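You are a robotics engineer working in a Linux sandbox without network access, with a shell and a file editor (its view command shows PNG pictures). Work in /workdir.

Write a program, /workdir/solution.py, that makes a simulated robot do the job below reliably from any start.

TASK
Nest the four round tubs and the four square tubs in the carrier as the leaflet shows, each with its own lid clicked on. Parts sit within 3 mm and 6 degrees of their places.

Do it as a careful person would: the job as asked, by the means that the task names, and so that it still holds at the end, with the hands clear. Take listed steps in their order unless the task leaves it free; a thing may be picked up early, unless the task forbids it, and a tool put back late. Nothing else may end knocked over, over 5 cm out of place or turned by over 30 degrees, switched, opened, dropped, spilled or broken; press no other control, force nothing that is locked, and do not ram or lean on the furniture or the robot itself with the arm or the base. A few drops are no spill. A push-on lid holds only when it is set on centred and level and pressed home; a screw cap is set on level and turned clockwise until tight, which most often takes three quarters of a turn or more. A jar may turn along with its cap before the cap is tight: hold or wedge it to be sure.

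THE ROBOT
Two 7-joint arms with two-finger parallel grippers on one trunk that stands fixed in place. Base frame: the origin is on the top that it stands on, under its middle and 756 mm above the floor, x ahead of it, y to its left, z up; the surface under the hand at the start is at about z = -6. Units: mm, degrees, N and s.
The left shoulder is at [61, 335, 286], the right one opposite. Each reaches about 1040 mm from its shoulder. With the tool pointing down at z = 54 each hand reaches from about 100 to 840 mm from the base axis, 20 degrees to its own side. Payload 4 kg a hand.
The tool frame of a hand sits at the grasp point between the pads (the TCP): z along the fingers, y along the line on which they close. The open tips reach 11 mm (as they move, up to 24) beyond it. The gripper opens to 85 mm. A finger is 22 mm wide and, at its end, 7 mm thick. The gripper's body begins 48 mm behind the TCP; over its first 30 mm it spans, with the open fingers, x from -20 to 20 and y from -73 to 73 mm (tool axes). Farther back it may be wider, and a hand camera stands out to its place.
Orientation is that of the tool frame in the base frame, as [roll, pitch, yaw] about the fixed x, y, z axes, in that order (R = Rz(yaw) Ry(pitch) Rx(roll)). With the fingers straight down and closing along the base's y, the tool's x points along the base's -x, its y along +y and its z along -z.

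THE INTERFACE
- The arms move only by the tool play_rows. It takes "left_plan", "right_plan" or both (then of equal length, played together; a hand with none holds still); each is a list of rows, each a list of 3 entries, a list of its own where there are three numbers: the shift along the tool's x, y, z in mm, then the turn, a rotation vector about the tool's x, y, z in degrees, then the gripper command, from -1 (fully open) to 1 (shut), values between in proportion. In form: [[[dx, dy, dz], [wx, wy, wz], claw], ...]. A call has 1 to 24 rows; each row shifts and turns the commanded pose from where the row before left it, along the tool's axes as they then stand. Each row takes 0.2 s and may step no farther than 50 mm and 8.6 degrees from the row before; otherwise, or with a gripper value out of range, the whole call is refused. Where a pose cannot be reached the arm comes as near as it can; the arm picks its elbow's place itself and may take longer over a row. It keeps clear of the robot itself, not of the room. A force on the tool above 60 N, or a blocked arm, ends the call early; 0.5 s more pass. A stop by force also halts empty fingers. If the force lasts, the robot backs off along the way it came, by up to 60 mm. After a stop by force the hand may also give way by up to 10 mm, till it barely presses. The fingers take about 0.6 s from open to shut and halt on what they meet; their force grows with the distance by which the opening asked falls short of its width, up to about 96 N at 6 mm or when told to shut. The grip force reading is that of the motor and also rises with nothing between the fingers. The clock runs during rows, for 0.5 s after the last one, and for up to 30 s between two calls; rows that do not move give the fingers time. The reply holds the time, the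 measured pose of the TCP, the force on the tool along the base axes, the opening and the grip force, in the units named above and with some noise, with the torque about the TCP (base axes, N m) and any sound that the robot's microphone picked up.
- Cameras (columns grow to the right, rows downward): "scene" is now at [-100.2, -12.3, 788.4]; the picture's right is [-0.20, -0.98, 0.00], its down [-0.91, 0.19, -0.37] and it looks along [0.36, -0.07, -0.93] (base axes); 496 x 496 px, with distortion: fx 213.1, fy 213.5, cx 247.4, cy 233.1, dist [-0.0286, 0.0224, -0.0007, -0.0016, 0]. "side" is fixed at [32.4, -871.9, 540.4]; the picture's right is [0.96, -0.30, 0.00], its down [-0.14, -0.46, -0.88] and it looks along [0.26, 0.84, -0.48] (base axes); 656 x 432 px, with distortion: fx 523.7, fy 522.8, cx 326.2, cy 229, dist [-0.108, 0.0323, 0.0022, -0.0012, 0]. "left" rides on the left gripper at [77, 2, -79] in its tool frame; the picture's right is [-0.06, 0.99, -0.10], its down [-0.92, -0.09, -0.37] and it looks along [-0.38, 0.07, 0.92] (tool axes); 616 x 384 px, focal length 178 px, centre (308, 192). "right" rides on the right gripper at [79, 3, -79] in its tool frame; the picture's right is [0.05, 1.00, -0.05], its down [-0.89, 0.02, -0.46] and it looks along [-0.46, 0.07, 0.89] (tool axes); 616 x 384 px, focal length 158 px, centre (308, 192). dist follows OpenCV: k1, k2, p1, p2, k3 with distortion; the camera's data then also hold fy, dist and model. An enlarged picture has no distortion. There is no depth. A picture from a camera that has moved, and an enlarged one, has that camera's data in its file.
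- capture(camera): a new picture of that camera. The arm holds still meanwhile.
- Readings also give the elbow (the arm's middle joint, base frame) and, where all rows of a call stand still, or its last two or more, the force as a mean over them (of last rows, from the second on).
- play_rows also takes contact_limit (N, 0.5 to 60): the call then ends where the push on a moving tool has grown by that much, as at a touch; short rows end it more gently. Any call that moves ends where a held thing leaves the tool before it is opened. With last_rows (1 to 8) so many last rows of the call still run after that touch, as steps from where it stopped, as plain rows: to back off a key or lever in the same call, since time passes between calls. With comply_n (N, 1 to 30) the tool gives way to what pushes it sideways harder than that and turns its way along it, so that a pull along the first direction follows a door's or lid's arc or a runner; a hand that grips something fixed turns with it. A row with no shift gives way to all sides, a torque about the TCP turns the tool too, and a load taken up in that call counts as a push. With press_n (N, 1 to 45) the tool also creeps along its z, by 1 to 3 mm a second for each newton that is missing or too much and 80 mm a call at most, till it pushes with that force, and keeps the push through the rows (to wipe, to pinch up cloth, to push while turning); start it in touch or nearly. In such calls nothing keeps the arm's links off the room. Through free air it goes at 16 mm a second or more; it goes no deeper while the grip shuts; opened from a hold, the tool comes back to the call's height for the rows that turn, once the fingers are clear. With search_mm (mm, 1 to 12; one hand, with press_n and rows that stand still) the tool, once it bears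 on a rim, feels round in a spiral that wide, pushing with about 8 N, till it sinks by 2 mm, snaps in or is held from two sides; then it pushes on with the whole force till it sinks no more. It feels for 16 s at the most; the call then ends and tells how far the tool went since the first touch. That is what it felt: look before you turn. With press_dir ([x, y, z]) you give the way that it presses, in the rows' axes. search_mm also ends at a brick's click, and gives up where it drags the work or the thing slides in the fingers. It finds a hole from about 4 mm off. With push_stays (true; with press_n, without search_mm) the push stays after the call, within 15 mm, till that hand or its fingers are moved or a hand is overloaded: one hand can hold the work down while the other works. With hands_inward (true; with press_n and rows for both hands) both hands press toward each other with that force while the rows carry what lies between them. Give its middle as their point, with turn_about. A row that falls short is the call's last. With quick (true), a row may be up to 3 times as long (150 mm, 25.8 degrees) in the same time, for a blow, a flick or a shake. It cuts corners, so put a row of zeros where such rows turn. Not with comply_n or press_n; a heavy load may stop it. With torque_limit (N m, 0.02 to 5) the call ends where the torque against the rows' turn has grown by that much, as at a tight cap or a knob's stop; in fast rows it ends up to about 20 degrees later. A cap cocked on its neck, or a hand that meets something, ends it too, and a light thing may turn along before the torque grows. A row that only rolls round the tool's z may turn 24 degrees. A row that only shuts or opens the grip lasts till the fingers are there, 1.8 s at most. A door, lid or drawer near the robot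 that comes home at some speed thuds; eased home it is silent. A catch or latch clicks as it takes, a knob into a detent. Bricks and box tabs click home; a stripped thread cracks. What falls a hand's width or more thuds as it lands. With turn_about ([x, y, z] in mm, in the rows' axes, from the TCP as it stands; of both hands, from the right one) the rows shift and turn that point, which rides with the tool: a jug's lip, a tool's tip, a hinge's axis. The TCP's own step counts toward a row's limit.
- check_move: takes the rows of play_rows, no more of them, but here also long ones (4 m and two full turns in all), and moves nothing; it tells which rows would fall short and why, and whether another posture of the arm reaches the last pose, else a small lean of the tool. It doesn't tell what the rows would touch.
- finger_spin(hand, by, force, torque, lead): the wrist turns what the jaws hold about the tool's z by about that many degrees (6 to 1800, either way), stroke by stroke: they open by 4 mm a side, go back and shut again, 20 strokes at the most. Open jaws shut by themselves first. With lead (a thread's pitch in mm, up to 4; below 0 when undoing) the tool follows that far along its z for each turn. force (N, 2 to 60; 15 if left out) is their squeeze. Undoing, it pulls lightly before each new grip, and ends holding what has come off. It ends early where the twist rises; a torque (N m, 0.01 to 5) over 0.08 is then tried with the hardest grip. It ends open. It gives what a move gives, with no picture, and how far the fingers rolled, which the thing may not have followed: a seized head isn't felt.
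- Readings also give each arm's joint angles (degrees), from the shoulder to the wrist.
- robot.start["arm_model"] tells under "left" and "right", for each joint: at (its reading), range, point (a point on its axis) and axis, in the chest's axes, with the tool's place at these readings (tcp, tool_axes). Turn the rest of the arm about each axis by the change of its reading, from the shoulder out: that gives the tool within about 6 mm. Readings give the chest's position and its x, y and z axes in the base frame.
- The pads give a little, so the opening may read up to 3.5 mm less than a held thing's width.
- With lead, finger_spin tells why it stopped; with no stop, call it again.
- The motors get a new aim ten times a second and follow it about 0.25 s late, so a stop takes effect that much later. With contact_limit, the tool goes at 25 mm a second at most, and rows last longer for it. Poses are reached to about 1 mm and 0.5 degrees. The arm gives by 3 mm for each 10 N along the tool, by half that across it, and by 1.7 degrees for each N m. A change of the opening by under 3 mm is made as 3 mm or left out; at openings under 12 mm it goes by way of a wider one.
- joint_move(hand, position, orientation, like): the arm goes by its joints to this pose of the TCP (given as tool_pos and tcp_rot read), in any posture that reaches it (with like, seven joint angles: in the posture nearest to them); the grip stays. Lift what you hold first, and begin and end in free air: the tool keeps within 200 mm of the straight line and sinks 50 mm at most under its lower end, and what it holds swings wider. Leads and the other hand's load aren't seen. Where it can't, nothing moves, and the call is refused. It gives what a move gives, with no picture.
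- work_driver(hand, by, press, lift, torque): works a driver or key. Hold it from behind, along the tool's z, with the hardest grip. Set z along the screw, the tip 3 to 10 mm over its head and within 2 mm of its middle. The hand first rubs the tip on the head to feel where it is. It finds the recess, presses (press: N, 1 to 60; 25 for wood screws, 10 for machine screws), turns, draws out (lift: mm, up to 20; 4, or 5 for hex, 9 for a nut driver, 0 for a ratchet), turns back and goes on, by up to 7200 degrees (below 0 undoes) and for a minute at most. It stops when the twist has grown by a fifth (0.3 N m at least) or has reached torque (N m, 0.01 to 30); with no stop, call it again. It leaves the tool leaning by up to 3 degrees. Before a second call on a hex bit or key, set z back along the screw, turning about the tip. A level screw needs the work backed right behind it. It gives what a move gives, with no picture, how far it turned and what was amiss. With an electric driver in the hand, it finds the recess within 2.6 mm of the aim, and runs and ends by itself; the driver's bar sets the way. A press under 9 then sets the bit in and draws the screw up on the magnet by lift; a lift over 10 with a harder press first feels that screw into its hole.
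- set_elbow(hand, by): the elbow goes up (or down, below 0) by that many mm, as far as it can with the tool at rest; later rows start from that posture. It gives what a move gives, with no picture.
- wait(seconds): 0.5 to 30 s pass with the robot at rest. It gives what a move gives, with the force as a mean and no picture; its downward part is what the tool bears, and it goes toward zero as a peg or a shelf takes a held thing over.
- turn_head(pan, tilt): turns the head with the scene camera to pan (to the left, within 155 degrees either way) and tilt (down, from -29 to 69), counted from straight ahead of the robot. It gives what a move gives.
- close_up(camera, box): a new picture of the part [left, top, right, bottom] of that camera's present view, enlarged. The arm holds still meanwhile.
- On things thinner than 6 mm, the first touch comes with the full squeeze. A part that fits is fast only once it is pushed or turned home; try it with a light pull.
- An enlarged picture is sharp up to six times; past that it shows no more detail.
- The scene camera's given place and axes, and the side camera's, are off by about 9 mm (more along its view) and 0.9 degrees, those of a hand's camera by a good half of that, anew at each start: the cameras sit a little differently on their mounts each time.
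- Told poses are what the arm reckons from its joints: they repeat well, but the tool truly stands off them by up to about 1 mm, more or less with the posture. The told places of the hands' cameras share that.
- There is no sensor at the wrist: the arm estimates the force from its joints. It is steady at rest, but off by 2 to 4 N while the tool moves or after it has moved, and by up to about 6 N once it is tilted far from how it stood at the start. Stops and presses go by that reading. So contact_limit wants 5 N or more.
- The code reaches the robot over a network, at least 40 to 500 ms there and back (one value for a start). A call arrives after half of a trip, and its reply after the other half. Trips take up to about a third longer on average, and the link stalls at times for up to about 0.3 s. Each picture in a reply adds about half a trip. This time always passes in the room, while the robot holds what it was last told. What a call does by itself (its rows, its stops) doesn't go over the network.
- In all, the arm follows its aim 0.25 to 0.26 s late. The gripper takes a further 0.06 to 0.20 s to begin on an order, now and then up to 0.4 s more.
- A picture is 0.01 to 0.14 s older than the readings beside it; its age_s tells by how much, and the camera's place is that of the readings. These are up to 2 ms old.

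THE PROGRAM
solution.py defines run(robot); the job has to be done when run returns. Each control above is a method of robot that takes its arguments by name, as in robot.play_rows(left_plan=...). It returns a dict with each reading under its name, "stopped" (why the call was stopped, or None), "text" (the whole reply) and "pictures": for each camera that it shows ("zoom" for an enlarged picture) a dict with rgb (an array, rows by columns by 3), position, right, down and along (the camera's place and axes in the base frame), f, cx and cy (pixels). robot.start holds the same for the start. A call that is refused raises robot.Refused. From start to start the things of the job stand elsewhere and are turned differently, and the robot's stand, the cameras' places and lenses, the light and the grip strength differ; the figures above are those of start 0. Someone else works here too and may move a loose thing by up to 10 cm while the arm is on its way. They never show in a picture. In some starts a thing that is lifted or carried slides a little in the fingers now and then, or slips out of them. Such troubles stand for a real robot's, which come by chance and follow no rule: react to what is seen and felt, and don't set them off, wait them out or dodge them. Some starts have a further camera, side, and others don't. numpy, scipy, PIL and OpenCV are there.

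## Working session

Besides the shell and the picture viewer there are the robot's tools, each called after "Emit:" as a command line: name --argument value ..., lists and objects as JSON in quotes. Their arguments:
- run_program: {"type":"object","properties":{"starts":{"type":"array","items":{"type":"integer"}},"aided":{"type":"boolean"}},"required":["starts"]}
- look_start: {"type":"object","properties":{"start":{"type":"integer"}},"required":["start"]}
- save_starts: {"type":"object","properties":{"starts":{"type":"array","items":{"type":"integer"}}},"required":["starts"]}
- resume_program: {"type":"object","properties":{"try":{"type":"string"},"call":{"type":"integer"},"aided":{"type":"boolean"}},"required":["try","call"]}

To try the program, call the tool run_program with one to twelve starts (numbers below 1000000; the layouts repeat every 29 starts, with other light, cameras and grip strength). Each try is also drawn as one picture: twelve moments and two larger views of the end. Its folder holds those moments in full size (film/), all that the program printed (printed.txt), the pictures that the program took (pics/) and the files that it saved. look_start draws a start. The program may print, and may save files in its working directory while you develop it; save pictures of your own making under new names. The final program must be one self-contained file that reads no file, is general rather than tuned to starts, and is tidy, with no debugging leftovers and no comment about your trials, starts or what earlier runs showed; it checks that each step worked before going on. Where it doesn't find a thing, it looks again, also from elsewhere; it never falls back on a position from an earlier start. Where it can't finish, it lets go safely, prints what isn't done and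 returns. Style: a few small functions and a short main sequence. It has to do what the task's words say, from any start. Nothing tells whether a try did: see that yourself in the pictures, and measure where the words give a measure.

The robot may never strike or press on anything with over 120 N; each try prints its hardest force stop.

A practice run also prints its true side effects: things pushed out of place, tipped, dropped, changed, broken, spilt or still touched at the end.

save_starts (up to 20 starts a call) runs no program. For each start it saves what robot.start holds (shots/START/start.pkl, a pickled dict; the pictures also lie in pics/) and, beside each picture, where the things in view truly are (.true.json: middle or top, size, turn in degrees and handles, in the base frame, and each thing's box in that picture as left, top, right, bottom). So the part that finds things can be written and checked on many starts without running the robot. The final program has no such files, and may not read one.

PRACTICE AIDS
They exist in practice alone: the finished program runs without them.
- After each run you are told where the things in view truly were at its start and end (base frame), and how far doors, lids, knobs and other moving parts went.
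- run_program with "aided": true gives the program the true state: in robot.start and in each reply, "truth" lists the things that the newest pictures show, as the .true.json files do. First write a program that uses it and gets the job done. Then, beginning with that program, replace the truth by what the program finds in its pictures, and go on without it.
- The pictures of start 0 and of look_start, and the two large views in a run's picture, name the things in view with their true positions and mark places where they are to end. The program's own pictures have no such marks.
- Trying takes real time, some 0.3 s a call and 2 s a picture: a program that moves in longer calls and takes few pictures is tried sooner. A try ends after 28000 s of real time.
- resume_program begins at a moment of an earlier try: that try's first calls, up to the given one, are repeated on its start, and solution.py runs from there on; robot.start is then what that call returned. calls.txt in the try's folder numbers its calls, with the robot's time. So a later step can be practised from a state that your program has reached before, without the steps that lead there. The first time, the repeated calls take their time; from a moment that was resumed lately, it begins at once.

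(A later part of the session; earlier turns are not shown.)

Emit:
run_program --starts '[34,35,39,18,19,21,22,23,25,26,27,28]' --aided true

```text
start 34: the program ran to its end; ended at 1173 s after 930 calls; force stops 0; side effects: none; picture: runs/018_start34/film.png
truly, at the start (base frame, mm): tub carrier middle [258.0, 274.0, 11.0], turned -93.0 degrees; tiny round tub middle [206.0, 67.0, 33.0], turned 36.0 degrees; small round tub middle [243.0, -115.0, 43.0], turned 68.0 degrees; medium round tub middle [325.0, -93.0, 52.0], turned 18.0 degrees; large round tub middle [430.0, -86.0, 62.0], turned 178.0 degrees; tiny square tub middle [294.0, 89.0, 33.0], turned -154.0 degrees; small square tub middle [113.0, 687.0, 43.0], turned 106.0 degrees; medium square tub middle [227.0, 693.0, 52.0], turned -164.0 degrees; large square tub middle [322.0, 715.0, 62.0], turned 10.0 degrees; tiny round lid middle [284.0, 501.0, 31.0], turned 92.0 degrees; small round lid middle [215.0, -22.0, 31.0], turned 61.0 degrees; medium round lid middle [306.0, -6.0, 31.0], turned -64.0 degrees; large round lid middle [407.0, 38.0, 31.0], turned 13.0 degrees; tiny square lid middle [173.0, 500.0, 31.0], turned -117.0 degrees; small square lid middle [149.0, 587.0, 31.0], turned 12.0 degrees; medium square lid middle [235.0, 589.0, 31.0], turned 105.0 degrees
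truly, at the end (base frame, mm): tub carrier middle [258.0, 274.0, 11.0], turned -93.0 degrees; tiny round tub middle [260.0, 331.0, 26.0], turned 72.0 degrees; small round tub middle [260.0, 331.0, 33.0], turned 94.0 degrees; medium round tub middle [260.0, 331.0, 40.0], turned 45.0 degrees; large round tub middle [261.0, 331.0, 46.0], turned -136.0 degrees; tiny square tub middle [253.0, 216.0, 26.0], turned -3.0 degrees; small square tub middle [254.0, 216.0, 33.0], turned 87.0 degrees; medium square tub middle [254.0, 218.0, 40.0], turned 87.0 degrees; large square tub middle [254.0, 217.0, 46.0], turned 177.0 degrees; tiny round lid middle [260.0, 331.0, 43.0], turned -30.0 degrees; small round lid middle [260.0, 331.0, 60.0], turned 74.0 degrees; medium round lid middle [260.0, 331.0, 76.0], turned -53.0 degrees; large round lid middle [261.0, 331.0, 93.0], turned 41.0 degrees; tiny square lid middle [253.0, 216.0, 43.0], turned 177.0 degrees; small square lid middle [254.0, 216.0, 60.0], turned -93.0 degrees; medium square lid middle [254.0, 218.0, 76.0], turned -3.0 degrees
END 1.2 1.2 1.6 1.6 1.6 1.6 1.6 1.6 1.5 2.4 2.4 1.0 1.0 2.0 2.0
real 1382 cpu 59 pics 174

start 35: the program ran to its end; ended at 1122 s after 864 calls; force stops 0; side effects: none; picture: runs/018_start35/film.png
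truly, at the start (base frame, mm): tub carrier middle [274.0, 371.0, 3.0], turned -146.0 degrees; tiny round tub middle [389.0, -28.0, 25.0], turned -165.0 degrees; small round tub middle [365.0, 143.0, 35.0], turned 11.0 degrees; medium round tub middle [284.0, 135.0, 45.0], turned -122.0 degrees; large round tub middle [190.0, 112.0, 55.0], turned -58.0 degrees; tiny square tub middle [293.0, -43.0, 25.0], turned 75.0 degrees; small square tub middle [324.0, 563.0, 35.0], turned 66.0 degrees; medium square tub middle [230.0, 524.0, 45.0], turned -73.0 degrees; large square tub middle [140.0, 490.0, 55.0], turned -66.0 degrees; tiny round lid middle [237.0, 721.0, 23.0], turned -65.0 degrees; small round lid middle [294.0, 647.0, 23.0], turned -13.0 degrees; medium round lid middle [299.0, 42.0, 23.0], turned -167.0 degrees; large round lid middle [200.0, -13.0, 23.0], turned 89.0 degrees; tiny square lid middle [174.0, 706.0, 23.0], turned -14.0 degrees; small square lid middle [397.0, 63.0, 23.0], turned 36.0 degrees; medium square lid middle [202.0, 622.0, 23.0], turned -72.0 degrees
truly, at the end (base frame, mm): tub carrier middle [274.0, 372.0, 3.0], turned -146.0 degrees; tiny round tub middle [323.0, 403.0, 19.0], turned 5.0 degrees; small round tub middle [322.0, 404.0, 25.0], turned 74.0 degrees; medium round tub middle [322.0, 404.0, 32.0], turned -41.0 degrees; large round tub middle [323.0, 405.0, 39.0], turned -8.0 degrees; tiny square tub middle [227.0, 336.0, 19.0], turned 124.0 degrees; small square tub middle [225.0, 338.0, 25.0], turned 34.0 degrees; medium square tub middle [226.0, 338.0, 32.0], turned -56.0 degrees; large square tub middle [225.0, 338.0, 39.0], turned -56.0 degrees; tiny round lid middle [323.0, 403.0, 36.0], turned -15.0 degrees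; small round lid middle [322.0, 404.0, 52.0], turned 50.0 degrees; medium round lid middle [322.0, 404.0, 69.0], turned -86.0 degrees; large round lid middle [323.0, 405.0, 86.0], turned -176.0 degrees; tiny square lid middle [227.0, 336.0, 36.0], turned 34.0 degrees; small square lid middle [225.0, 338.0, 52.0], turned 124.0 degrees; medium square lid middle [226.0, 338.0, 69.0], turned -146.0 degrees
END 0.3 0.3 1.1 1.1 1.1 1.1 1.9 1.9 1.2 1.3 1.3 1.2 1.2 3.6 3.6
real 1313 cpu 58 pics 173

start 39: the program ran to its end; ended at 693 s after 303 calls; force stops 0; side effects: none; picture: runs/018_start39/film.png
truly, at the start (base frame, mm): tub carrier middle [233.0, -169.0, 5.0], turned 121.0 degrees; tiny round tub middle [422.0, 198.0, 27.0], turned 5.0 degrees; small round tub middle [279.0, 32.0, 36.0], turned 7.0 degrees; medium round tub middle [356.0, 28.0, 45.0], turned 163.0 degrees; large round tub middle [404.0, -426.0, 54.0], turned 55.0 degrees; tiny square tub middle [300.0, 229.0, 27.0], turned -139.0 degrees; small square tub middle [197.0, -371.0, 36.0], turned 82.0 degrees; medium square tub middle [313.0, -391.0, 45.0], turned 90.0 degrees; large square tub middle [468.0, 22.0, 54.0], turned -79.0 degrees; tiny round lid middle [296.0, -575.0, 25.0], turned 153.0 degrees; small round lid middle [275.0, 108.0, 25.0], turned 59.0 degrees; medium round lid middle [364.0, 125.0, 25.0], turned 166.0 degrees; large round lid middle [389.0, -528.0, 25.0], turned -91.0 degrees; tiny square lid middle [205.0, -541.0, 25.0], turned 44.0 degrees; small square lid middle [170.0, -455.0, 25.0], turned 66.0 degrees; medium square lid middle [271.0, -480.0, 25.0], turned 149.0 degrees
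truly, at the end (base frame, mm): tub carrier middle [168.0, -103.0, 5.0], turned 120.0 degrees; tiny round tub middle [422.0, 198.0, 27.0], turned 5.0 degrees; small round tub middle [279.0, 32.0, 36.0], turned 7.0 degrees; medium round tub middle [356.0, 28.0, 45.0], turned 163.0 degrees; large round tub middle [404.0, -426.0, 54.0], turned 55.0 degrees; tiny square tub middle [300.0, 229.0, 27.0], turned -139.0 degrees; small square tub middle [197.0, -371.0, 36.0], turned 82.0 degrees; medium square tub middle [313.0, -391.0, 45.0], turned 90.0 degrees; large square tub middle [468.0, 22.0, 54.0], turned -79.0 degrees; tiny round lid middle [296.0, -575.0, 25.0], turned 153.0 degrees; small round lid middle [275.0, 108.0, 25.0], turned 59.0 degrees; medium round lid middle [364.0, 125.0, 25.0], turned 166.0 degrees; large round lid middle [389.0, -528.0, 25.0], turned -91.0 degrees; tiny square lid middle [205.0, -541.0, 25.0], turned 44.0 degrees; small square lid middle [170.0, -455.0, 25.0], turned 66.0 degrees; medium square lid middle [271.0, -480.0, 25.0], turned 149.0 degrees
calibration: the carrier is not where it was
! 144 l ['go', 'overviews'] the arm can: row 19 (row 19: joint 1, 7 at its end (1 is at the shoulder); short by 18.0 mm and 5.0 degrees)']
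! 145 l ['go', 'overviews'] as the arm can: row 1 (row 1: joint 1, 7 at its end (1 is at the shoulder); short by 5.0 mm and 3.0 degrees)']
! 146 l ['line', 'settle'] s the arm can: row 1 (row 1: joint 1, 7 at its end (1 is at the shoulder); short by 17.0 mm and 7.0 degrees)']
! 147 l ['line', 'settle'] s the arm can: row 1 (row 1: joint 1, 7 at its end (1 is at the shoulder); short by 17.0 mm and 7.0 degrees)']
survey: the left hand does not get to its place
survey: the left hand does not get to its place
survey: the left hand does not get to its place
survey: the left hand does not get to its place
survey: the left hand does not get to its place
Stopped, row 5 steps farther than a row can; nothing moved. Not done: large round tub, large square tub, medium round tub, medium square tub, small round tub, small square tub, tiny round tub, tiny square tub, tiny square lid, tiny round lid, small square lid, small round lid, medium square lid, medium round lid, large square lid, large round lid
END 346.5z16 425.2z-56 239.8z14 322.5z-41 200.2z11 269.8z-25 415.3z8 437.1z-10 336.2z16a-19 376.3z14a-30 443.2z-41a29 319.6z11a-38 399.8z-25a36 326.6z8a11 488.9z-10a14
real 735 cpu 71 pics 75

start 18: the program ran to its end; ended at 927 s after 736 calls; force stops 0; side effects: none; picture: runs/018_start18/film.png
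truly, at the start (base frame, mm): tub carrier middle [374.0, 220.0, 4.0], turned 76.0 degrees; tiny round tub middle [217.0, -11.0, 27.0], turned 164.0 degrees; small round tub middle [193.0, -167.0, 37.0], turned -146.0 degrees; medium round tub middle [273.0, -201.0, 46.0], turned 176.0 degrees; large round tub middle [368.0, -214.0, 55.0], turned -46.0 degrees; tiny square tub middle [413.0, 388.0, 27.0], turned -98.0 degrees; small square tub middle [370.0, 597.0, 37.0], turned -134.0 degrees; medium square tub middle [448.0, 561.0, 46.0], turned -131.0 degrees; large square tub middle [544.0, 523.0, 55.0], turned -140.0 degrees; tiny round lid middle [343.0, -10.0, 25.0], turned -147.0 degrees; small round lid middle [199.0, -71.0, 25.0], turned -8.0 degrees; medium round lid middle [422.0, 465.0, 25.0], turned 32.0 degrees; large round lid middle [428.0, -78.0, 25.0], turned -44.0 degrees; tiny square lid middle [311.0, 419.0, 25.0], turned 49.0 degrees; small square lid middle [330.0, 526.0, 25.0], turned -118.0 degrees; medium square lid middle [321.0, -91.0, 25.0], turned 58.0 degrees
truly, at the end (base frame, mm): tub carrier middle [374.0, 220.0, 4.0], turned 76.0 degrees; tiny round tub middle [361.0, 165.0, 19.0], turned 148.0 degrees; small round tub middle [360.0, 165.0, 25.0], turned -162.0 degrees; medium round tub middle [361.0, 166.0, 32.0], turned -154.0 degrees; large round tub middle [360.0, 166.0, 38.0], turned 0.0 degrees; tiny square tub middle [388.0, 274.0, 19.0], turned -104.0 degrees; small square tub middle [388.0, 275.0, 25.0], turned -14.0 degrees; medium square tub middle [388.0, 274.0, 32.0], turned -103.0 degrees; large square tub middle [387.0, 274.0, 38.0], turned 167.0 degrees; tiny round lid middle [361.0, 165.0, 35.0], turned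 -133.0 degrees; small round lid middle [360.0, 165.0, 51.0], turned -8.0 degrees; medium round lid middle [361.0, 166.0, 67.0], turned -13.0 degrees; large round lid middle [360.0, 166.0, 83.0], turned -28.0 degrees; tiny square lid middle [388.0, 274.0, 35.0], turned 76.0 degrees; small square lid middle [388.0, 275.0, 51.0], turned 166.0 degrees; medium square lid middle [388.0, 274.0, 67.0], turned 77.0 degrees
END 0.7 0.7 0.8 0.8 0.6 0.6 0.8 0.8 0.8 0.7 0.7 0.6 0.6 0.7 0.7
real 1132 cpu 50 pics 153

start 19: the program ran to its end; ended at 1230 s after 767 calls; force stops 0; side effects: none; picture: runs/018_start19/film.png
truly, at the start (base frame, mm): tub carrier middle [374.0, -15.0, 7.0], turned -40.0 degrees; tiny round tub middle [330.0, -451.0, 28.0], turned -47.0 degrees; small round tub middle [433.0, -261.0, 38.0], turned -7.0 degrees; medium round tub middle [356.0, -239.0, 47.0], turned -161.0 degrees; large round tub middle [253.0, -276.0, 57.0], turned -41.0 degrees; tiny square tub middle [291.0, 388.0, 28.0], turned -153.0 degrees; small square tub middle [399.0, 216.0, 38.0], turned 100.0 degrees; medium square tub middle [303.0, 206.0, 47.0], turned 10.0 degrees; large square tub middle [208.0, 193.0, 57.0], turned -81.0 degrees; tiny round lid middle [436.0, -439.0, 26.0], turned -117.0 degrees; small round lid middle [460.0, -326.0, 26.0], turned 101.0 degrees; medium round lid middle [364.0, -365.0, 26.0], turned -90.0 degrees; large round lid middle [260.0, -378.0, 26.0], turned 3.0 degrees; tiny square lid middle [371.0, 381.0, 26.0], turned 109.0 degrees; small square lid middle [394.0, 294.0, 26.0], turned -58.0 degrees; medium square lid middle [302.0, 309.0, 26.0], turned -96.0 degrees
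truly, at the end (base frame, mm): tub carrier middle [373.0, -15.0, 7.0], turned -40.0 degrees; tiny round tub middle [328.0, 22.0, 22.0], turned 48.0 degrees; small round tub middle [328.0, 21.0, 28.0], turned 100.0 degrees; medium round tub middle [328.0, 22.0, 35.0], turned -156.0 degrees; large round tub middle [328.0, 21.0, 42.0], turned -20.0 degrees; tiny square tub middle [418.0, -51.0, 22.0], turned -128.0 degrees; small square tub middle [418.0, -50.0, 28.0], turned 141.0 degrees; medium square tub middle [419.0, -51.0, 35.0], turned -39.0 degrees; large square tub middle [418.0, -51.0, 42.0], turned -130.0 degrees; tiny round lid middle [328.0, 22.0, 38.0], turned -53.0 degrees; small round lid middle [328.0, 21.0, 55.0], turned 159.0 degrees; medium round lid middle [328.0, 22.0, 72.0], turned -39.0 degrees; large round lid middle [328.0, 21.0, 88.0], turned 54.0 degrees; tiny square lid middle [418.0, -51.0, 38.0], turned 142.0 degrees; small square lid middle [418.0, -50.0, 55.0], turned -39.0 degrees; medium square lid middle [419.0, -51.0, 72.0], turned -129.0 degrees
END 1.4 1.4 0.6 0.6 1.4 1.4 0.6 0.6 1.4 2.0 2.0 2.4 2.4 1.4 1.4
real 1411 cpu 55 pics 158

start 21: the program ran to its end; ended at 1205 s after 1020 calls; force stops 0; side effects: none; picture: runs/018_start21/film.png
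truly, at the start (base frame, mm): tub carrier middle [214.0, -195.0, 12.0], turned -8.0 degrees; tiny round tub middle [321.0, -555.0, 33.0], turned -90.0 degrees; small round tub middle [256.0, 93.0, 43.0], turned -34.0 degrees; medium round tub middle [340.0, 41.0, 53.0], turned 134.0 degrees; large round tub middle [427.0, 75.0, 63.0], turned 62.0 degrees; tiny square tub middle [387.0, 273.0, 33.0], turned 170.0 degrees; small square tub middle [210.0, -352.0, 43.0], turned 86.0 degrees; medium square tub middle [299.0, -379.0, 53.0], turned 79.0 degrees; large square tub middle [396.0, -375.0, 63.0], turned 86.0 degrees; tiny round lid middle [287.0, 264.0, 31.0], turned 76.0 degrees; small round lid middle [194.0, -438.0, 31.0], turned 102.0 degrees; medium round lid middle [352.0, 187.0, 31.0], turned -26.0 degrees; large round lid middle [390.0, -479.0, 31.0], turned 18.0 degrees; tiny square lid middle [205.0, -547.0, 31.0], turned -14.0 degrees; small square lid middle [269.0, 171.0, 31.0], turned -92.0 degrees; medium square lid middle [288.0, -479.0, 31.0], turned 84.0 degrees
truly, at the end (base frame, mm): tub carrier middle [215.0, -195.0, 12.0], turned -8.0 degrees; tiny round tub middle [156.0, -188.0, 27.0], turned -70.0 degrees; small round tub middle [156.0, -189.0, 34.0], turned -12.0 degrees; medium round tub middle [154.0, -189.0, 41.0], turned 138.0 degrees; large round tub middle [156.0, -188.0, 47.0], turned 37.0 degrees; tiny square tub middle [272.0, -203.0, 27.0], turned 172.0 degrees; small square tub middle [272.0, -203.0, 34.0], turned 81.0 degrees; medium square tub middle [273.0, -203.0, 40.0], turned 81.0 degrees; large square tub middle [273.0, -204.0, 47.0], turned 172.0 degrees; tiny round lid middle [156.0, -188.0, 44.0], turned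 -171.0 degrees; small round lid middle [156.0, -189.0, 61.0], turned 171.0 degrees; medium round lid middle [154.0, -188.0, 77.0], turned -60.0 degrees; large round lid middle [156.0, -188.0, 94.0], turned 10.0 degrees; tiny square lid middle [272.0, -203.0, 44.0], turned -8.0 degrees; small square lid middle [272.0, -203.0, 61.0], turned 171.0 degrees; medium square lid middle [273.0, -203.0, 77.0], turned 172.0 degrees
! 528 r ['go', 'peer'] d', 'stopped in row 3 (right hand): the held thing left the tool; the commanded pose is now the measured one']
tiny square lid: it slipped out of the fingers
END 1.4 1.4 3.6 3.0 2.3 2.3 1.4 1.4 0.8 0.3 0.3 1.2 1.2 1.2 1.2
real 1370 cpu 73 pics 185

start 22: the program ran to its end; ended at 732 s after 493 calls; force stops 0; side effects: nest round small was dropped, not set down; picture: runs/018_start22/film.png
truly, at the start (base frame, mm): tub carrier middle [338.0, 202.0, 10.0], turned 32.0 degrees; tiny round tub middle [376.0, 658.0, 32.0], turned -15.0 degrees; small round tub middle [261.0, 427.0, 42.0], turned -151.0 degrees; medium round tub middle [263.0, -14.0, 51.0], turned 1.0 degrees; large round tub middle [450.0, 410.0, 60.0], turned 40.0 degrees; tiny square tub middle [259.0, -239.0, 32.0], turned 151.0 degrees; small square tub middle [154.0, -43.0, 42.0], turned 58.0 degrees; medium square tub middle [357.0, 449.0, 51.0], turned -30.0 degrees; large square tub middle [365.0, -56.0, 60.0], turned -38.0 degrees; tiny round lid middle [251.0, 648.0, 30.0], turned -90.0 degrees; small round lid middle [180.0, -119.0, 30.0], turned 68.0 degrees; medium round lid middle [356.0, 545.0, 30.0], turned 174.0 degrees; large round lid middle [385.0, -164.0, 30.0], turned 37.0 degrees; tiny square lid middle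 [154.0, -199.0, 30.0], turned 107.0 degrees; small square lid middle [275.0, 519.0, 30.0], turned -83.0 degrees; medium square lid middle [269.0, -134.0, 30.0], turned 22.0 degrees
truly, at the end (base frame, mm): tub carrier middle [338.0, 202.0, 10.0], turned 32.0 degrees; tiny round tub middle [414.0, -33.0, 39.0], turned 153.0 degrees; small round tub middle [380.0, 63.0, 20.0], turned 118.0 degrees; medium round tub middle [291.0, 172.0, 37.0], turned 3.0 degrees; large round tub middle [290.0, 173.0, 43.0], turned -3.0 degrees; tiny square tub middle [384.0, 230.0, 24.0], turned -147.0 degrees; small square tub middle [384.0, 230.0, 30.0], turned 32.0 degrees; medium square tub middle [385.0, 229.0, 37.0], turned -57.0 degrees; large square tub middle [384.0, 230.0, 43.0], turned -58.0 degrees; tiny round lid middle [423.0, -21.0, 42.0], turned -177.0 degrees; small round lid middle [180.0, -119.0, 30.0], turned 68.0 degrees; medium round lid middle [356.0, 545.0, 30.0], turned 174.0 degrees; large round lid middle [385.0, -164.0, 30.0], turned 37.0 degrees; tiny square lid middle [154.0, -199.0, 30.0], turned 107.0 degrees; small square lid middle [275.0, 519.0, 30.0], turned -83.0 degrees; medium square lid middle [269.0, -134.0, 30.0], turned 22.0 degrees
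medium round tub: it is not where it was
tiny round lid: the tiny round lid is not seen in its nest
! 443 l ['make_room', 'go'] ['heard: thud']
Stopped, the tiny round lid is lost. Not done: tiny square lid, tiny round lid, small square lid, small round lid, medium square lid, medium round lid, large square lid, large round lid
END 1.8 349.8z-57 1.4 377.3z-41 141.1z-10 312.8z-26 239.6z15 234.3z2 0.9 2.0 382.6z-41a-10 0.9 308.1z-26a-25 0.9 487.6z-10a-15
real 787 cpu 47 pics 132

start 23: the program ran to its end; ended at 1242 s after 791 calls; force stops 0; side effects: none; picture: runs/018_start23/film.png
truly, at the start (base frame, mm): tub carrier middle [260.0, 27.0, 6.0], turned -85.0 degrees; tiny round tub middle [325.0, 433.0, 27.0], turned 2.0 degrees; small round tub middle [205.0, 217.0, 37.0], turned 141.0 degrees; medium round tub middle [314.0, 216.0, 46.0], turned 164.0 degrees; large round tub middle [399.0, 266.0, 55.0], turned -91.0 degrees; tiny square tub middle [265.0, -379.0, 27.0], turned -168.0 degrees; small square tub middle [248.0, -180.0, 37.0], turned -176.0 degrees; medium square tub middle [333.0, -189.0, 46.0], turned 86.0 degrees; large square tub middle [444.0, -185.0, 55.0], turned 82.0 degrees; tiny round lid middle [323.0, -402.0, 25.0], turned 70.0 degrees; small round lid middle [209.0, 306.0, 25.0], turned 156.0 degrees; medium round lid middle [318.0, -320.0, 25.0], turned -53.0 degrees; large round lid middle [396.0, 366.0, 25.0], turned 71.0 degrees; tiny square lid middle [189.0, 407.0, 25.0], turned -173.0 degrees; small square lid middle [230.0, -294.0, 25.0], turned 174.0 degrees; medium square lid middle [293.0, 350.0, 25.0], turned -78.0 degrees
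truly, at the end (base frame, mm): tub carrier middle [261.0, 27.0, 6.0], turned -85.0 degrees; tiny round tub middle [256.0, 83.0, 21.0], turned 141.0 degrees; small round tub middle [256.0, 83.0, 27.0], turned 146.0 degrees; medium round tub middle [255.0, 82.0, 34.0], turned 169.0 degrees; large round tub middle [256.0, 83.0, 40.0], turned -86.0 degrees; tiny square tub middle [267.0, -29.0, 21.0], turned -175.0 degrees; small square tub middle [266.0, -29.0, 27.0], turned -175.0 degrees; medium square tub middle [266.0, -29.0, 34.0], turned 95.0 degrees; large square tub middle [266.0, -29.0, 40.0], turned 95.0 degrees; tiny round lid middle [256.0, 83.0, 37.0], turned 104.0 degrees; small round lid middle [256.0, 83.0, 53.0], turned 175.0 degrees; medium round lid middle [255.0, 82.0, 69.0], turned 12.0 degrees; large round lid middle [256.0, 83.0, 85.0], turned 47.0 degrees; tiny square lid middle [267.0, -29.0, 37.0], turned -175.0 degrees; small square lid middle [266.0, -29.0, 53.0], turned -175.0 degrees; medium square lid middle [266.0, -29.0, 69.0], turned -175.0 degrees
END 0.3 0.3 1.4 1.4 0.3 0.3 0.3 0.3 0.3 0.3 0.3 0.3 0.3 1.1 1.1
real 1360 cpu 54 pics 164

start 25: the program ran to its end; ended at 1355 s after 736 calls; force stops 0; side effects: none; picture: runs/018_start25/film.png
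truly, at the start (base frame, mm): tub carrier middle [263.0, -60.0, 3.0], turned 2.0 degrees; tiny round tub middle [218.0, -411.0, 24.0], turned 175.0 degrees; small round tub middle [233.0, -241.0, 33.0], turned -61.0 degrees; medium round tub middle [320.0, 131.0, 43.0], turned -166.0 degrees; large round tub middle [416.0, 151.0, 52.0], turned -59.0 degrees; tiny square tub middle [236.0, 330.0, 24.0], turned -167.0 degrees; small square tub middle [212.0, 153.0, 33.0], turned 3.0 degrees; medium square tub middle [337.0, -254.0, 43.0], turned -101.0 degrees; large square tub middle [445.0, -243.0, 52.0], turned 145.0 degrees; tiny round lid middle [318.0, 343.0, 22.0], turned -96.0 degrees; small round lid middle [247.0, -335.0, 22.0], turned -175.0 degrees; medium round lid middle [328.0, -342.0, 22.0], turned -131.0 degrees; large round lid middle [432.0, -361.0, 22.0], turned 116.0 degrees; tiny square lid middle [321.0, -434.0, 22.0], turned 145.0 degrees; small square lid middle [206.0, 242.0, 22.0], turned -2.0 degrees; medium square lid middle [311.0, 224.0, 22.0], turned -154.0 degrees
truly, at the end (base frame, mm): tub carrier middle [263.0, -60.0, 3.0], turned 2.0 degrees; tiny round tub middle [208.0, -63.0, 17.0], turned 103.0 degrees; small round tub middle [208.0, -62.0, 24.0], turned 0.0 degrees; medium round tub middle [208.0, -63.0, 30.0], turned 165.0 degrees; large round tub middle [208.0, -63.0, 36.0], turned -73.0 degrees; tiny square tub middle [315.0, -59.0, 17.0], turned -179.0 degrees; small square tub middle [315.0, -59.0, 24.0], turned -89.0 degrees; medium square tub middle [316.0, -59.0, 30.0], turned -89.0 degrees; large square tub middle [316.0, -59.0, 36.0], turned 91.0 degrees; tiny round lid middle [208.0, -63.0, 33.0], turned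 -109.0 degrees; small round lid middle [208.0, -62.0, 48.0], turned -144.0 degrees; medium round lid middle [208.0, -63.0, 64.0], turned -71.0 degrees; large round lid middle [208.0, -63.0, 79.0], turned 147.0 degrees; tiny square lid middle [315.0, -59.0, 33.0], turned 91.0 degrees; small square lid middle [315.0, -59.0, 48.0], turned -89.0 degrees; medium square lid middle [316.0, -59.0, 64.0], turned -179.0 degrees
END 1.6 1.6 1.6 1.6 1.1 1.1 1.6 1.6 1.3 1.3 1.3 2.1 2.1 2.1 2.1
real 1476 cpu 57 pics 154

start 26: the program ran to its end; ended at 1130 s after 707 calls; force stops 0; side effects: none; picture: runs/018_start26/film.png
truly, at the start (base frame, mm): tub carrier middle [358.0, -86.0, 6.0], turned 178.0 degrees; tiny round tub middle [299.0, -263.0, 29.0], turned -127.0 degrees; small round tub middle [210.0, -450.0, 38.0], turned 122.0 degrees; medium round tub middle [294.0, -457.0, 47.0], turned -71.0 degrees; large round tub middle [507.0, 246.0, 57.0], turned 96.0 degrees; tiny square tub middle [255.0, 108.0, 29.0], turned -107.0 degrees; small square tub middle [262.0, 293.0, 38.0], turned 93.0 degrees; medium square tub middle [370.0, 296.0, 47.0], turned -110.0 degrees; large square tub middle [391.0, -483.0, 57.0], turned 81.0 degrees; tiny round lid middle [215.0, -290.0, 27.0], turned 15.0 degrees; small round lid middle [265.0, 217.0, 27.0], turned -120.0 degrees; medium round lid middle [283.0, -367.0, 27.0], turned 5.0 degrees; large round lid middle [463.0, 128.0, 27.0], turned 106.0 degrees; tiny square lid middle [378.0, 93.0, 27.0], turned 156.0 degrees; small square lid middle [177.0, -362.0, 27.0], turned 178.0 degrees; medium square lid middle [361.0, 182.0, 27.0], turned 7.0 degrees
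truly, at the end (base frame, mm): tub carrier middle [358.0, -86.0, 6.0], turned 178.0 degrees; tiny round tub middle [413.0, -86.0, 20.0], turned -121.0 degrees; small round tub middle [412.0, -88.0, 26.0], turned 178.0 degrees; medium round tub middle [413.0, -88.0, 33.0], turned -14.0 degrees; large round tub middle [413.0, -88.0, 39.0], turned 64.0 degrees; tiny square tub middle [303.0, -84.0, 20.0], turned 89.0 degrees; small square tub middle [303.0, -85.0, 26.0], turned 88.0 degrees; medium square tub middle [304.0, -84.0, 33.0], turned 178.0 degrees; large square tub middle [303.0, -84.0, 39.0], turned 178.0 degrees; tiny round lid middle [413.0, -86.0, 36.0], turned 73.0 degrees; small round lid middle [412.0, -88.0, 52.0], turned -166.0 degrees; medium round lid middle [283.0, -367.0, 27.0], turned 5.0 degrees; large round lid middle [463.0, 128.0, 27.0], turned 106.0 degrees; tiny square lid middle [303.0, -84.0, 36.0], turned 89.0 degrees; small square lid middle [177.0, -362.0, 27.0], turned 178.0 degrees; medium square lid middle [361.0, 182.0, 27.0], turned 7.0 degrees
! 539 l ['line', 'settle'] hed as far as the arm can: row 3 (row 3: the arm would meet the other arm; short by 17.0 mm and 0.0 degrees)']
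! 540 l ['line', 'settle'] hed as far as the arm can: row 1 (row 1: the arm would meet the other arm; short by 34.0 mm and 0.0 degrees)']
! 541 l ['line', 'settle'] hed as far as the arm can: row 1 (row 1: the arm would meet the other arm; short by 34.0 mm and 0.0 degrees)']
! 542 l ['line', 'settle'] hed as far as the arm can: row 1 (row 1: the arm would meet the other arm; short by 34.0 mm and 0.0 degrees)']
small square lid: the left hand does not get to its place
small square lid: the left hand does not get to its place
small square lid: the left hand does not get to its place
small square lid: the left hand does not get to its place
small square lid: the left hand does not get to its place
small square lid: the left hand does not get to its place
Stopped, small square lid: too many mishaps. Not done: small square lid, medium square lid, medium round lid, large square lid, large round lid
END 0.1 221.7z-56 0.1 307.8z-40 0.9 0.9 1.9 1.9 0.1 0.9 272.3z-40a9 0.9 305.2z-24 0.1 0.1
real 1182 cpu 53 pics 145

start 27: the program ran to its end; ended at 906 s after 715 calls; force stops 0; side effects: none; picture: runs/018_start27/film.png
truly, at the start (base frame, mm): tub carrier middle [292.0, 66.0, 6.0], turned 156.0 degrees; tiny round tub middle [201.0, -71.0, 30.0], turned -142.0 degrees; small round tub middle [137.0, -240.0, 39.0], turned -54.0 degrees; medium round tub middle [242.0, -254.0, 48.0], turned -56.0 degrees; large round tub middle [329.0, -272.0, 57.0], turned 44.0 degrees; tiny square tub middle [291.0, 258.0, 30.0], turned 116.0 degrees; small square tub middle [311.0, 437.0, 39.0], turned -122.0 degrees; medium square tub middle [392.0, 410.0, 48.0], turned -174.0 degrees; large square tub middle [502.0, 371.0, 57.0], turned 90.0 degrees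; tiny round lid middle [376.0, 233.0, 27.0], turned -179.0 degrees; small round lid middle [176.0, -155.0, 27.0], turned -76.0 degrees; medium round lid middle [386.0, 308.0, 27.0], turned -98.0 degrees; large round lid middle [369.0, -149.0, 27.0], turned 168.0 degrees; tiny square lid middle [291.0, -72.0, 27.0], turned -32.0 degrees; small square lid middle [283.0, 365.0, 27.0], turned 44.0 degrees; medium square lid middle [256.0, -145.0, 27.0], turned 1.0 degrees
truly, at the end (base frame, mm): tub carrier middle [292.0, 66.0, 6.0], turned 156.0 degrees; tiny round tub middle [343.0, 44.0, 21.0], turned -107.0 degrees; small round tub middle [343.0, 44.0, 27.0], turned -95.0 degrees; medium round tub middle [343.0, 44.0, 33.0], turned -22.0 degrees; large round tub middle [343.0, 44.0, 40.0], turned 79.0 degrees; tiny square tub middle [242.0, 88.0, 21.0], turned -114.0 degrees; small square tub middle [241.0, 88.0, 27.0], turned -114.0 degrees; medium square tub middle [242.0, 87.0, 33.0], turned 157.0 degrees; large square tub middle [243.0, 88.0, 40.0], turned 66.0 degrees; tiny round lid middle [343.0, 44.0, 37.0], turned 155.0 degrees; small round lid middle [343.0, 44.0, 52.0], turned -50.0 degrees; medium round lid middle [343.0, 44.0, 68.0], turned -138.0 degrees; large round lid middle [343.0, 44.0, 83.0], turned -170.0 degrees; tiny square lid middle [242.0, 88.0, 37.0], turned 66.0 degrees; small square lid middle [241.0, 88.0, 52.0], turned -24.0 degrees; medium square lid middle [242.0, 87.0, 68.0], turned 67.0 degrees
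END 1.1 1.1 1.1 1.1 1.1 1.1 1.1 1.1 1.0 1.2 1.2 1.1 1.1 0.2 0.2
real 1100 cpu 49 pics 154

start 28: the program ran to its end; ended at 992 s after 677 calls; force stops 1, the hardest at 66 N; side effects: nest square tiny lid is still touched; picture: runs/018_start28/film.png
truly, at the start (base frame, mm): tub carrier middle [301.0, 337.0, 8.0], turned 11.0 degrees; tiny round tub middle [223.0, 722.0, 29.0], turned 70.0 degrees; small round tub middle [146.0, 520.0, 38.0], turned 82.0 degrees; medium round tub middle [245.0, 520.0, 48.0], turned 161.0 degrees; large round tub middle [344.0, 529.0, 57.0], turned -69.0 degrees; tiny square tub middle [260.0, -148.0, 29.0], turned -153.0 degrees; small square tub middle [198.0, 32.0, 38.0], turned 165.0 degrees; medium square tub middle [282.0, 39.0, 48.0], turned -178.0 degrees; large square tub middle [386.0, 61.0, 57.0], turned -1.0 degrees; tiny round lid middle [141.0, 677.0, 26.0], turned 53.0 degrees; small round lid middle [219.0, -43.0, 26.0], turned 45.0 degrees; medium round lid middle [215.0, 640.0, 26.0], turned 85.0 degrees; large round lid middle [311.0, 673.0, 26.0], turned 47.0 degrees; tiny square lid middle [368.0, -137.0, 26.0], turned -171.0 degrees; small square lid middle [115.0, 606.0, 26.0], turned 20.0 degrees; medium square lid middle [310.0, -66.0, 26.0], turned 126.0 degrees
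truly, at the end (base frame, mm): tub carrier middle [301.0, 337.0, 8.0], turned 11.0 degrees; tiny round tub middle [247.0, 326.0, 23.0], turned 157.0 degrees; small round tub middle [246.0, 326.0, 29.0], turned -42.0 degrees; medium round tub middle [248.0, 326.0, 36.0], turned 53.0 degrees; large round tub middle [247.0, 326.0, 43.0], turned -133.0 degrees; tiny square tub middle [356.0, 347.0, 23.0], turned -169.0 degrees; small square tub middle [357.0, 348.0, 29.0], turned -79.0 degrees; medium square tub middle [357.0, 347.0, 36.0], turned -78.0 degrees; large square tub middle [357.0, 348.0, 43.0], turned 12.0 degrees; tiny round lid middle [141.0, 677.0, 26.0], turned 53.0 degrees; small round lid middle [219.0, -43.0, 26.0], turned 45.0 degrees; medium round lid middle [215.0, 640.0, 26.0], turned 85.0 degrees; large round lid middle [311.0, 673.0, 26.0], turned 47.0 degrees; tiny square lid middle [270.0, 83.0, 237.0], turned -50.0 degrees; small square lid middle [115.0, 606.0, 26.0], turned 20.0 degrees; medium square lid middle [299.0, -65.0, 26.0], turned 132.0 degrees
! 463 l ['go', 'peer'] ud', 'stopped in row 6 (left hand): the held thing left the tool; the commanded pose is now the measured one']
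tiny square lid: it slipped out of the fingers
tiny square lid: something is in the left hand's way
! 518 l ['line', 'settle']  passed its limit at 66 N (the readings are from after the stop); the commanded pose is now the measured one']
tiny square lid: the left hand does not get to its place
! 521 l ['line', 'rise']  N', 'stopped in row 3 (left hand): the held thing left the tool; the commanded pose is now the measured one']
tiny square lid: it is not where it was
tiny square lid: something is in the left hand's way
Stopped, the tiny square lid is lost. Not done: tiny square lid, tiny round lid, small square lid, small round lid, medium square lid, medium round lid, large square lid, large round lid
END 1.7 353.0z-61 2.7 315.3z-45 0.7 370.1z-29 1.7 366.0z-13 0.4 0.9 416.8z-45a31 0.4 353.6z-29a9 1.1 278.7z198a29
real 1090 cpu 66 pics 177
```

```bash
cd /workdir && wc -l sol/*.py && cat sol/a_base.py sol/a_parts.py
```

```text
   94 sol/a_base.py
  153 sol/a_parts.py
  239 sol/b_vision.py
  239 sol/c_arm.py
  170 sol/d_plan.py
  226 sol/e_look.py
  272 sol/f_job.py
 1393 total
"""Nest two sets of four tubs in their carrier and click their lids on, in the leaflet's order.

Tubs are held from the inside, since no finger fits between two nested walls; lids are held by
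their knobs. Every place comes from fitting the parts' outlines to the hand cameras' pictures.
Units are mm, degrees and N. Poses are 4 x 4 matrices in the robot's base frame.
"""
import itertools
import re
from contextlib import suppress
from typing import NamedTuple, Optional

import cv2
import numpy as np
from scipy.ndimage import gaussian_filter1d
from scipy.optimize import least_squares
from scipy.spatial.transform import Rotation

UP = np.array([0.0, 0.0, 1.0])


class Trouble(Exception):
    """A step did not work out, and may be tried again."""


class Failure(Exception):
    """The job can't be finished."""


# ---------------------------------------------------------------- poses

def shift(x, y, z):
    pose = np.eye(4)
    pose[:3, 3] = x, y, z
    return pose


def turn(x=0.0, y=0.0, z=0.0):
    """The pose of a rotation vector."""
    pose = np.eye(4)
    pose[:3, :3] = cv2.Rodrigues(np.radians([x, y, z]))[0]
    return pose


def turn_of(pose):
    return Rotation.from_matrix(pose[:3, :3]).as_rotvec(degrees=True)


def inverse(pose):
    return np.linalg.inv(pose)


def apply(pose, points):
    return np.asarray(points) @ pose[:3, :3].T + pose[:3, 3]


def upright(x, y, z, yaw):
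    return shift(x, y, z) @ turn(z=yaw)


def at_height(pose, z):
    return shift(0, 0, z - pose[2, 3]) @ pose


def between(a, b, share):
    """The pose that share of the way from one pose to another."""
    return shift(*(b - a)[:3, 3] * share) @ a @ turn(*turn_of(inverse(a) @ b) * share)


def yaw_of(pose):
    return np.degrees(np.arctan2(pose[1, 0], pose[0, 0]))


def tilt_of(pose):
    return np.degrees(np.arccos(np.clip(pose[2, 2], -1, 1)))


def apart(a, b):
    """The level distance between two poses."""
    return np.linalg.norm(a[:2, 3] - b[:2, 3])


def wrap(angle, period=360.0):
    return (angle + period / 2) % period - period / 2


def unit(vector):
    return vector / (np.linalg.norm(vector, axis=-1, keepdims=True) + 1e-12)


def tool_pose(point, heading, lean=0.0, beyond=0.0):
    """Fingers down, camera toward `heading`, leaning about the jaws' line, with `point` that far beyond the TCP."""
    return upright(*point, heading) @ turn(x=180) @ turn(y=lean) @ shift(0, 0, -beyond)


# ---------------------------------------------------------------- the things of the job

SIZES = ("large", "medium", "small", "tiny")
LARGE, TINY = 0, 3
HUES = (266, 178, 23, 45)
KNOB = 16.0
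PAD_THICK, PAD_WIDE = 7.0, 22.0
BACK_THICK, BACK_WIDE = 13.5, 13.0  # a finger with the block on its back
LINK_WIDE = 26.0
LINK_PROFILE = (22.8, 29.8, 37.8, 45.0), (42.8, 45.2, 56.0, 64.0)  # how far the links stand out, at what height


def outline(half_x, half_y, corner, count):
    """Points evenly spread round a rounded rectangle or circle, and their outward normals."""
    angles = np.concatenate([np.radians(90 * k + np.linspace(0, 90, 24)) for k in range(4)] + [[0]])
    normals = np.stack([np.cos(angles), np.sin(angles), 0 * angles], 1)
    quadrants = np.repeat([[1, 1, 0], [-1, 1, 0], [-1, -1, 0], [1, -1, 0], [1, 1, 0]], [24, 24, 24, 24, 1], 0)
    points = quadrants * [half_x - corner, half_y - corner, 0] + corner * normals
    length = np.append(0, np.cumsum(np.linalg.norm(np.diff(points, axis=0), axis=1)))
    stops = (np.arange(count) + 0.5) / count * length[-1]
    points, normals = (np.stack([np.interp(stops, length, v) for v in a.T], 1) for a in (points, normals))
    return points, unit(normals)


def silhouette(top, normals, eye, drop):
    """The outline of a wall that hangs from `top`: its foot where it faces the eye, else its top."""
    return top - UP * drop * (np.sum((eye - top) * normals, axis=1, keepdims=True) > 0)


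class Contour(NamedTuple):
    """A line on a thing: a narrow stripe, or an edge where brightness or colour ends along `normals`."""
    points: np.ndarray
    normals: np.ndarray
    hue: Optional[float] = None
    stripe: bool = False


class Thing:
    """Measures are nominal and go with `scale`. The origin is the middle of the foot."""
    scale = 1.0
    pose = hue = None

    @property
    def top(self):
        return apply(self.pose, self.height * self.scale * UP)

    def contours_from(self, view, pose, count):
        eye = apply(inverse(pose), view.pose[:3, 3]) / self.scale
        return self.contours(eye, count)


class Carrier(Thing):
    name, period, radius, height = "carrier", 360, 125.0, 24.0
    well_offset = 58.0
    covered = 0  # -1 or 1 while a tub hides the end at -x or +x

    def contours(self, eye, count):
        points, normals = outline(114, 57, 7.5, count)
        shown = points[:, 0] * self.covered < 10
        found = [Contour(points[shown] + self.height * UP, normals[shown])]
        for middle, corner in ((-self.well_offset, 42.55), (self.well_offset, 6.1)):
            if middle * self.covered <= 0:
                points, normals = outline(42.55, 42.55, corner, count // 2)
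                found.append(Contour(silhouette(points + [middle, 0, 23.4], -normals, eye, 14.7), -normals))
        return found

    def well(self, square):
        return self.pose @ shift(*self.scale * np.array([self.well_offset * (1 if square else -1), 0, 4.8]))


class Part(Thing):
    """`rise` is its place's height over the well's floor, `bite` how far below its top the finger tips go."""

    def __init__(self, level, square, kind, half):
        self.level, self.square, self.half, self.hue = level, square, half, HUES[level]
        self.name = f"{SIZES[level]} {'square' if square else 'round'} {kind}"
        self.period, self.radius = (90, 1.33 * half) if square else (0, half)

    def ring(self, half, corner, count):
        return outline(half, half, corner if self.square else half, count)

    def headings(self, pose):
        """The hand's headings in which the fingers fit."""
        return yaw_of(pose) + np.arange(0, 360, self.period or 15)

    def turned_like(self, pose, like):
        """Of the poses that the part's symmetry makes the same, the one nearest to `like` in its turn."""
        gap = yaw_of(like) - yaw_of(pose)
        return pose @ turn(z=gap - (wrap(gap, 90) if self.square else 0))

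    def grip(self, pose, heading, lean=0.0):
        """Where the tool is when it holds the part."""
        bite = self.bite_at(lean)
        middle = apply(pose, (self.height * self.scale - 4) * UP)
        return tool_pose(middle, heading, lean, tip_beyond(self.holding) + 4 - bite)


class Tub(Part):
    def __init__(self, level, square):
        super().__init__(level, square, "tub", 44.0 - 8 * level)
        self.tub, self.height, self.rise = self, 84.5 - 19.5 * level, 3.0 * level
        self.core = np.zeros(2)  # from its axis to the common middle of itself and what it contains

    def contours(self, eye, count):
        rim, normals = self.ring(self.half - 1, 4.4, count)
        return [Contour(rim + self.height * UP, normals, None, True),
                Contour(rim + 0.9 * normals + (self.height - 8.9) * UP, normals, self.hue, True)]

    def room(self, width):
        """How far from the axis something that wide can go before it meets the wall."""
        inner = (self.half - 2.5) * self.scale
        return inner if self.square else np.sqrt(inner ** 2 - width ** 2 / 4)

    def bite_at(self, lean):
        return 14 + 0.1 * abs(lean)

    @property
    def holding(self):
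        return 2 * (self.room(BACK_WIDE) - BACK_THICK) + 3.3

    def loose(self, in_nest=False):
        return max(self.holding - 11, 0.0)


class Floor(Thing):
    """What shows of a nested tiny tub from straight above: its rim is faint, but its floor is a bright patch."""
    height = 3.0

    def __init__(self, tub):
        self.tub, self.scale, self.period, self.radius = tub, tub.scale, tub.period, tub.radius

    def contours(self, eye, count):
        points, normals = self.tub.ring(self.tub.half - 4.05, 0.5, count)
        return [Contour(points + self.height * UP, normals)]


class Lid(Part):
    height, holding = 21.7, 7.0

    def __init__(self, tub):
        super().__init__(tub.level, tub.square, "lid", tub.half + 2.25)
        self.tub, self.rise = tub, tub.rise + tub.height - 6.7

    def contours(self, eye, count):
        points, normals = self.ring(self.half, 7.9, count)
        return [Contour(silhouette(points + 10.3 * UP, normals, eye, 10.3), normals, self.hue)]

    def bite_at(self, lean):
        return min(7.0 if self.level == TINY else 8.0, 10.5 * self.scale - 0.19 * abs(lean))

    def loose(self, in_nest=False):
        """Fingers opened wide about the tiny lid's knob would take hold of the small tub."""
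        return KNOB * self.scale + (4.5 if in_nest and self.level == TINY else 10.0)
```

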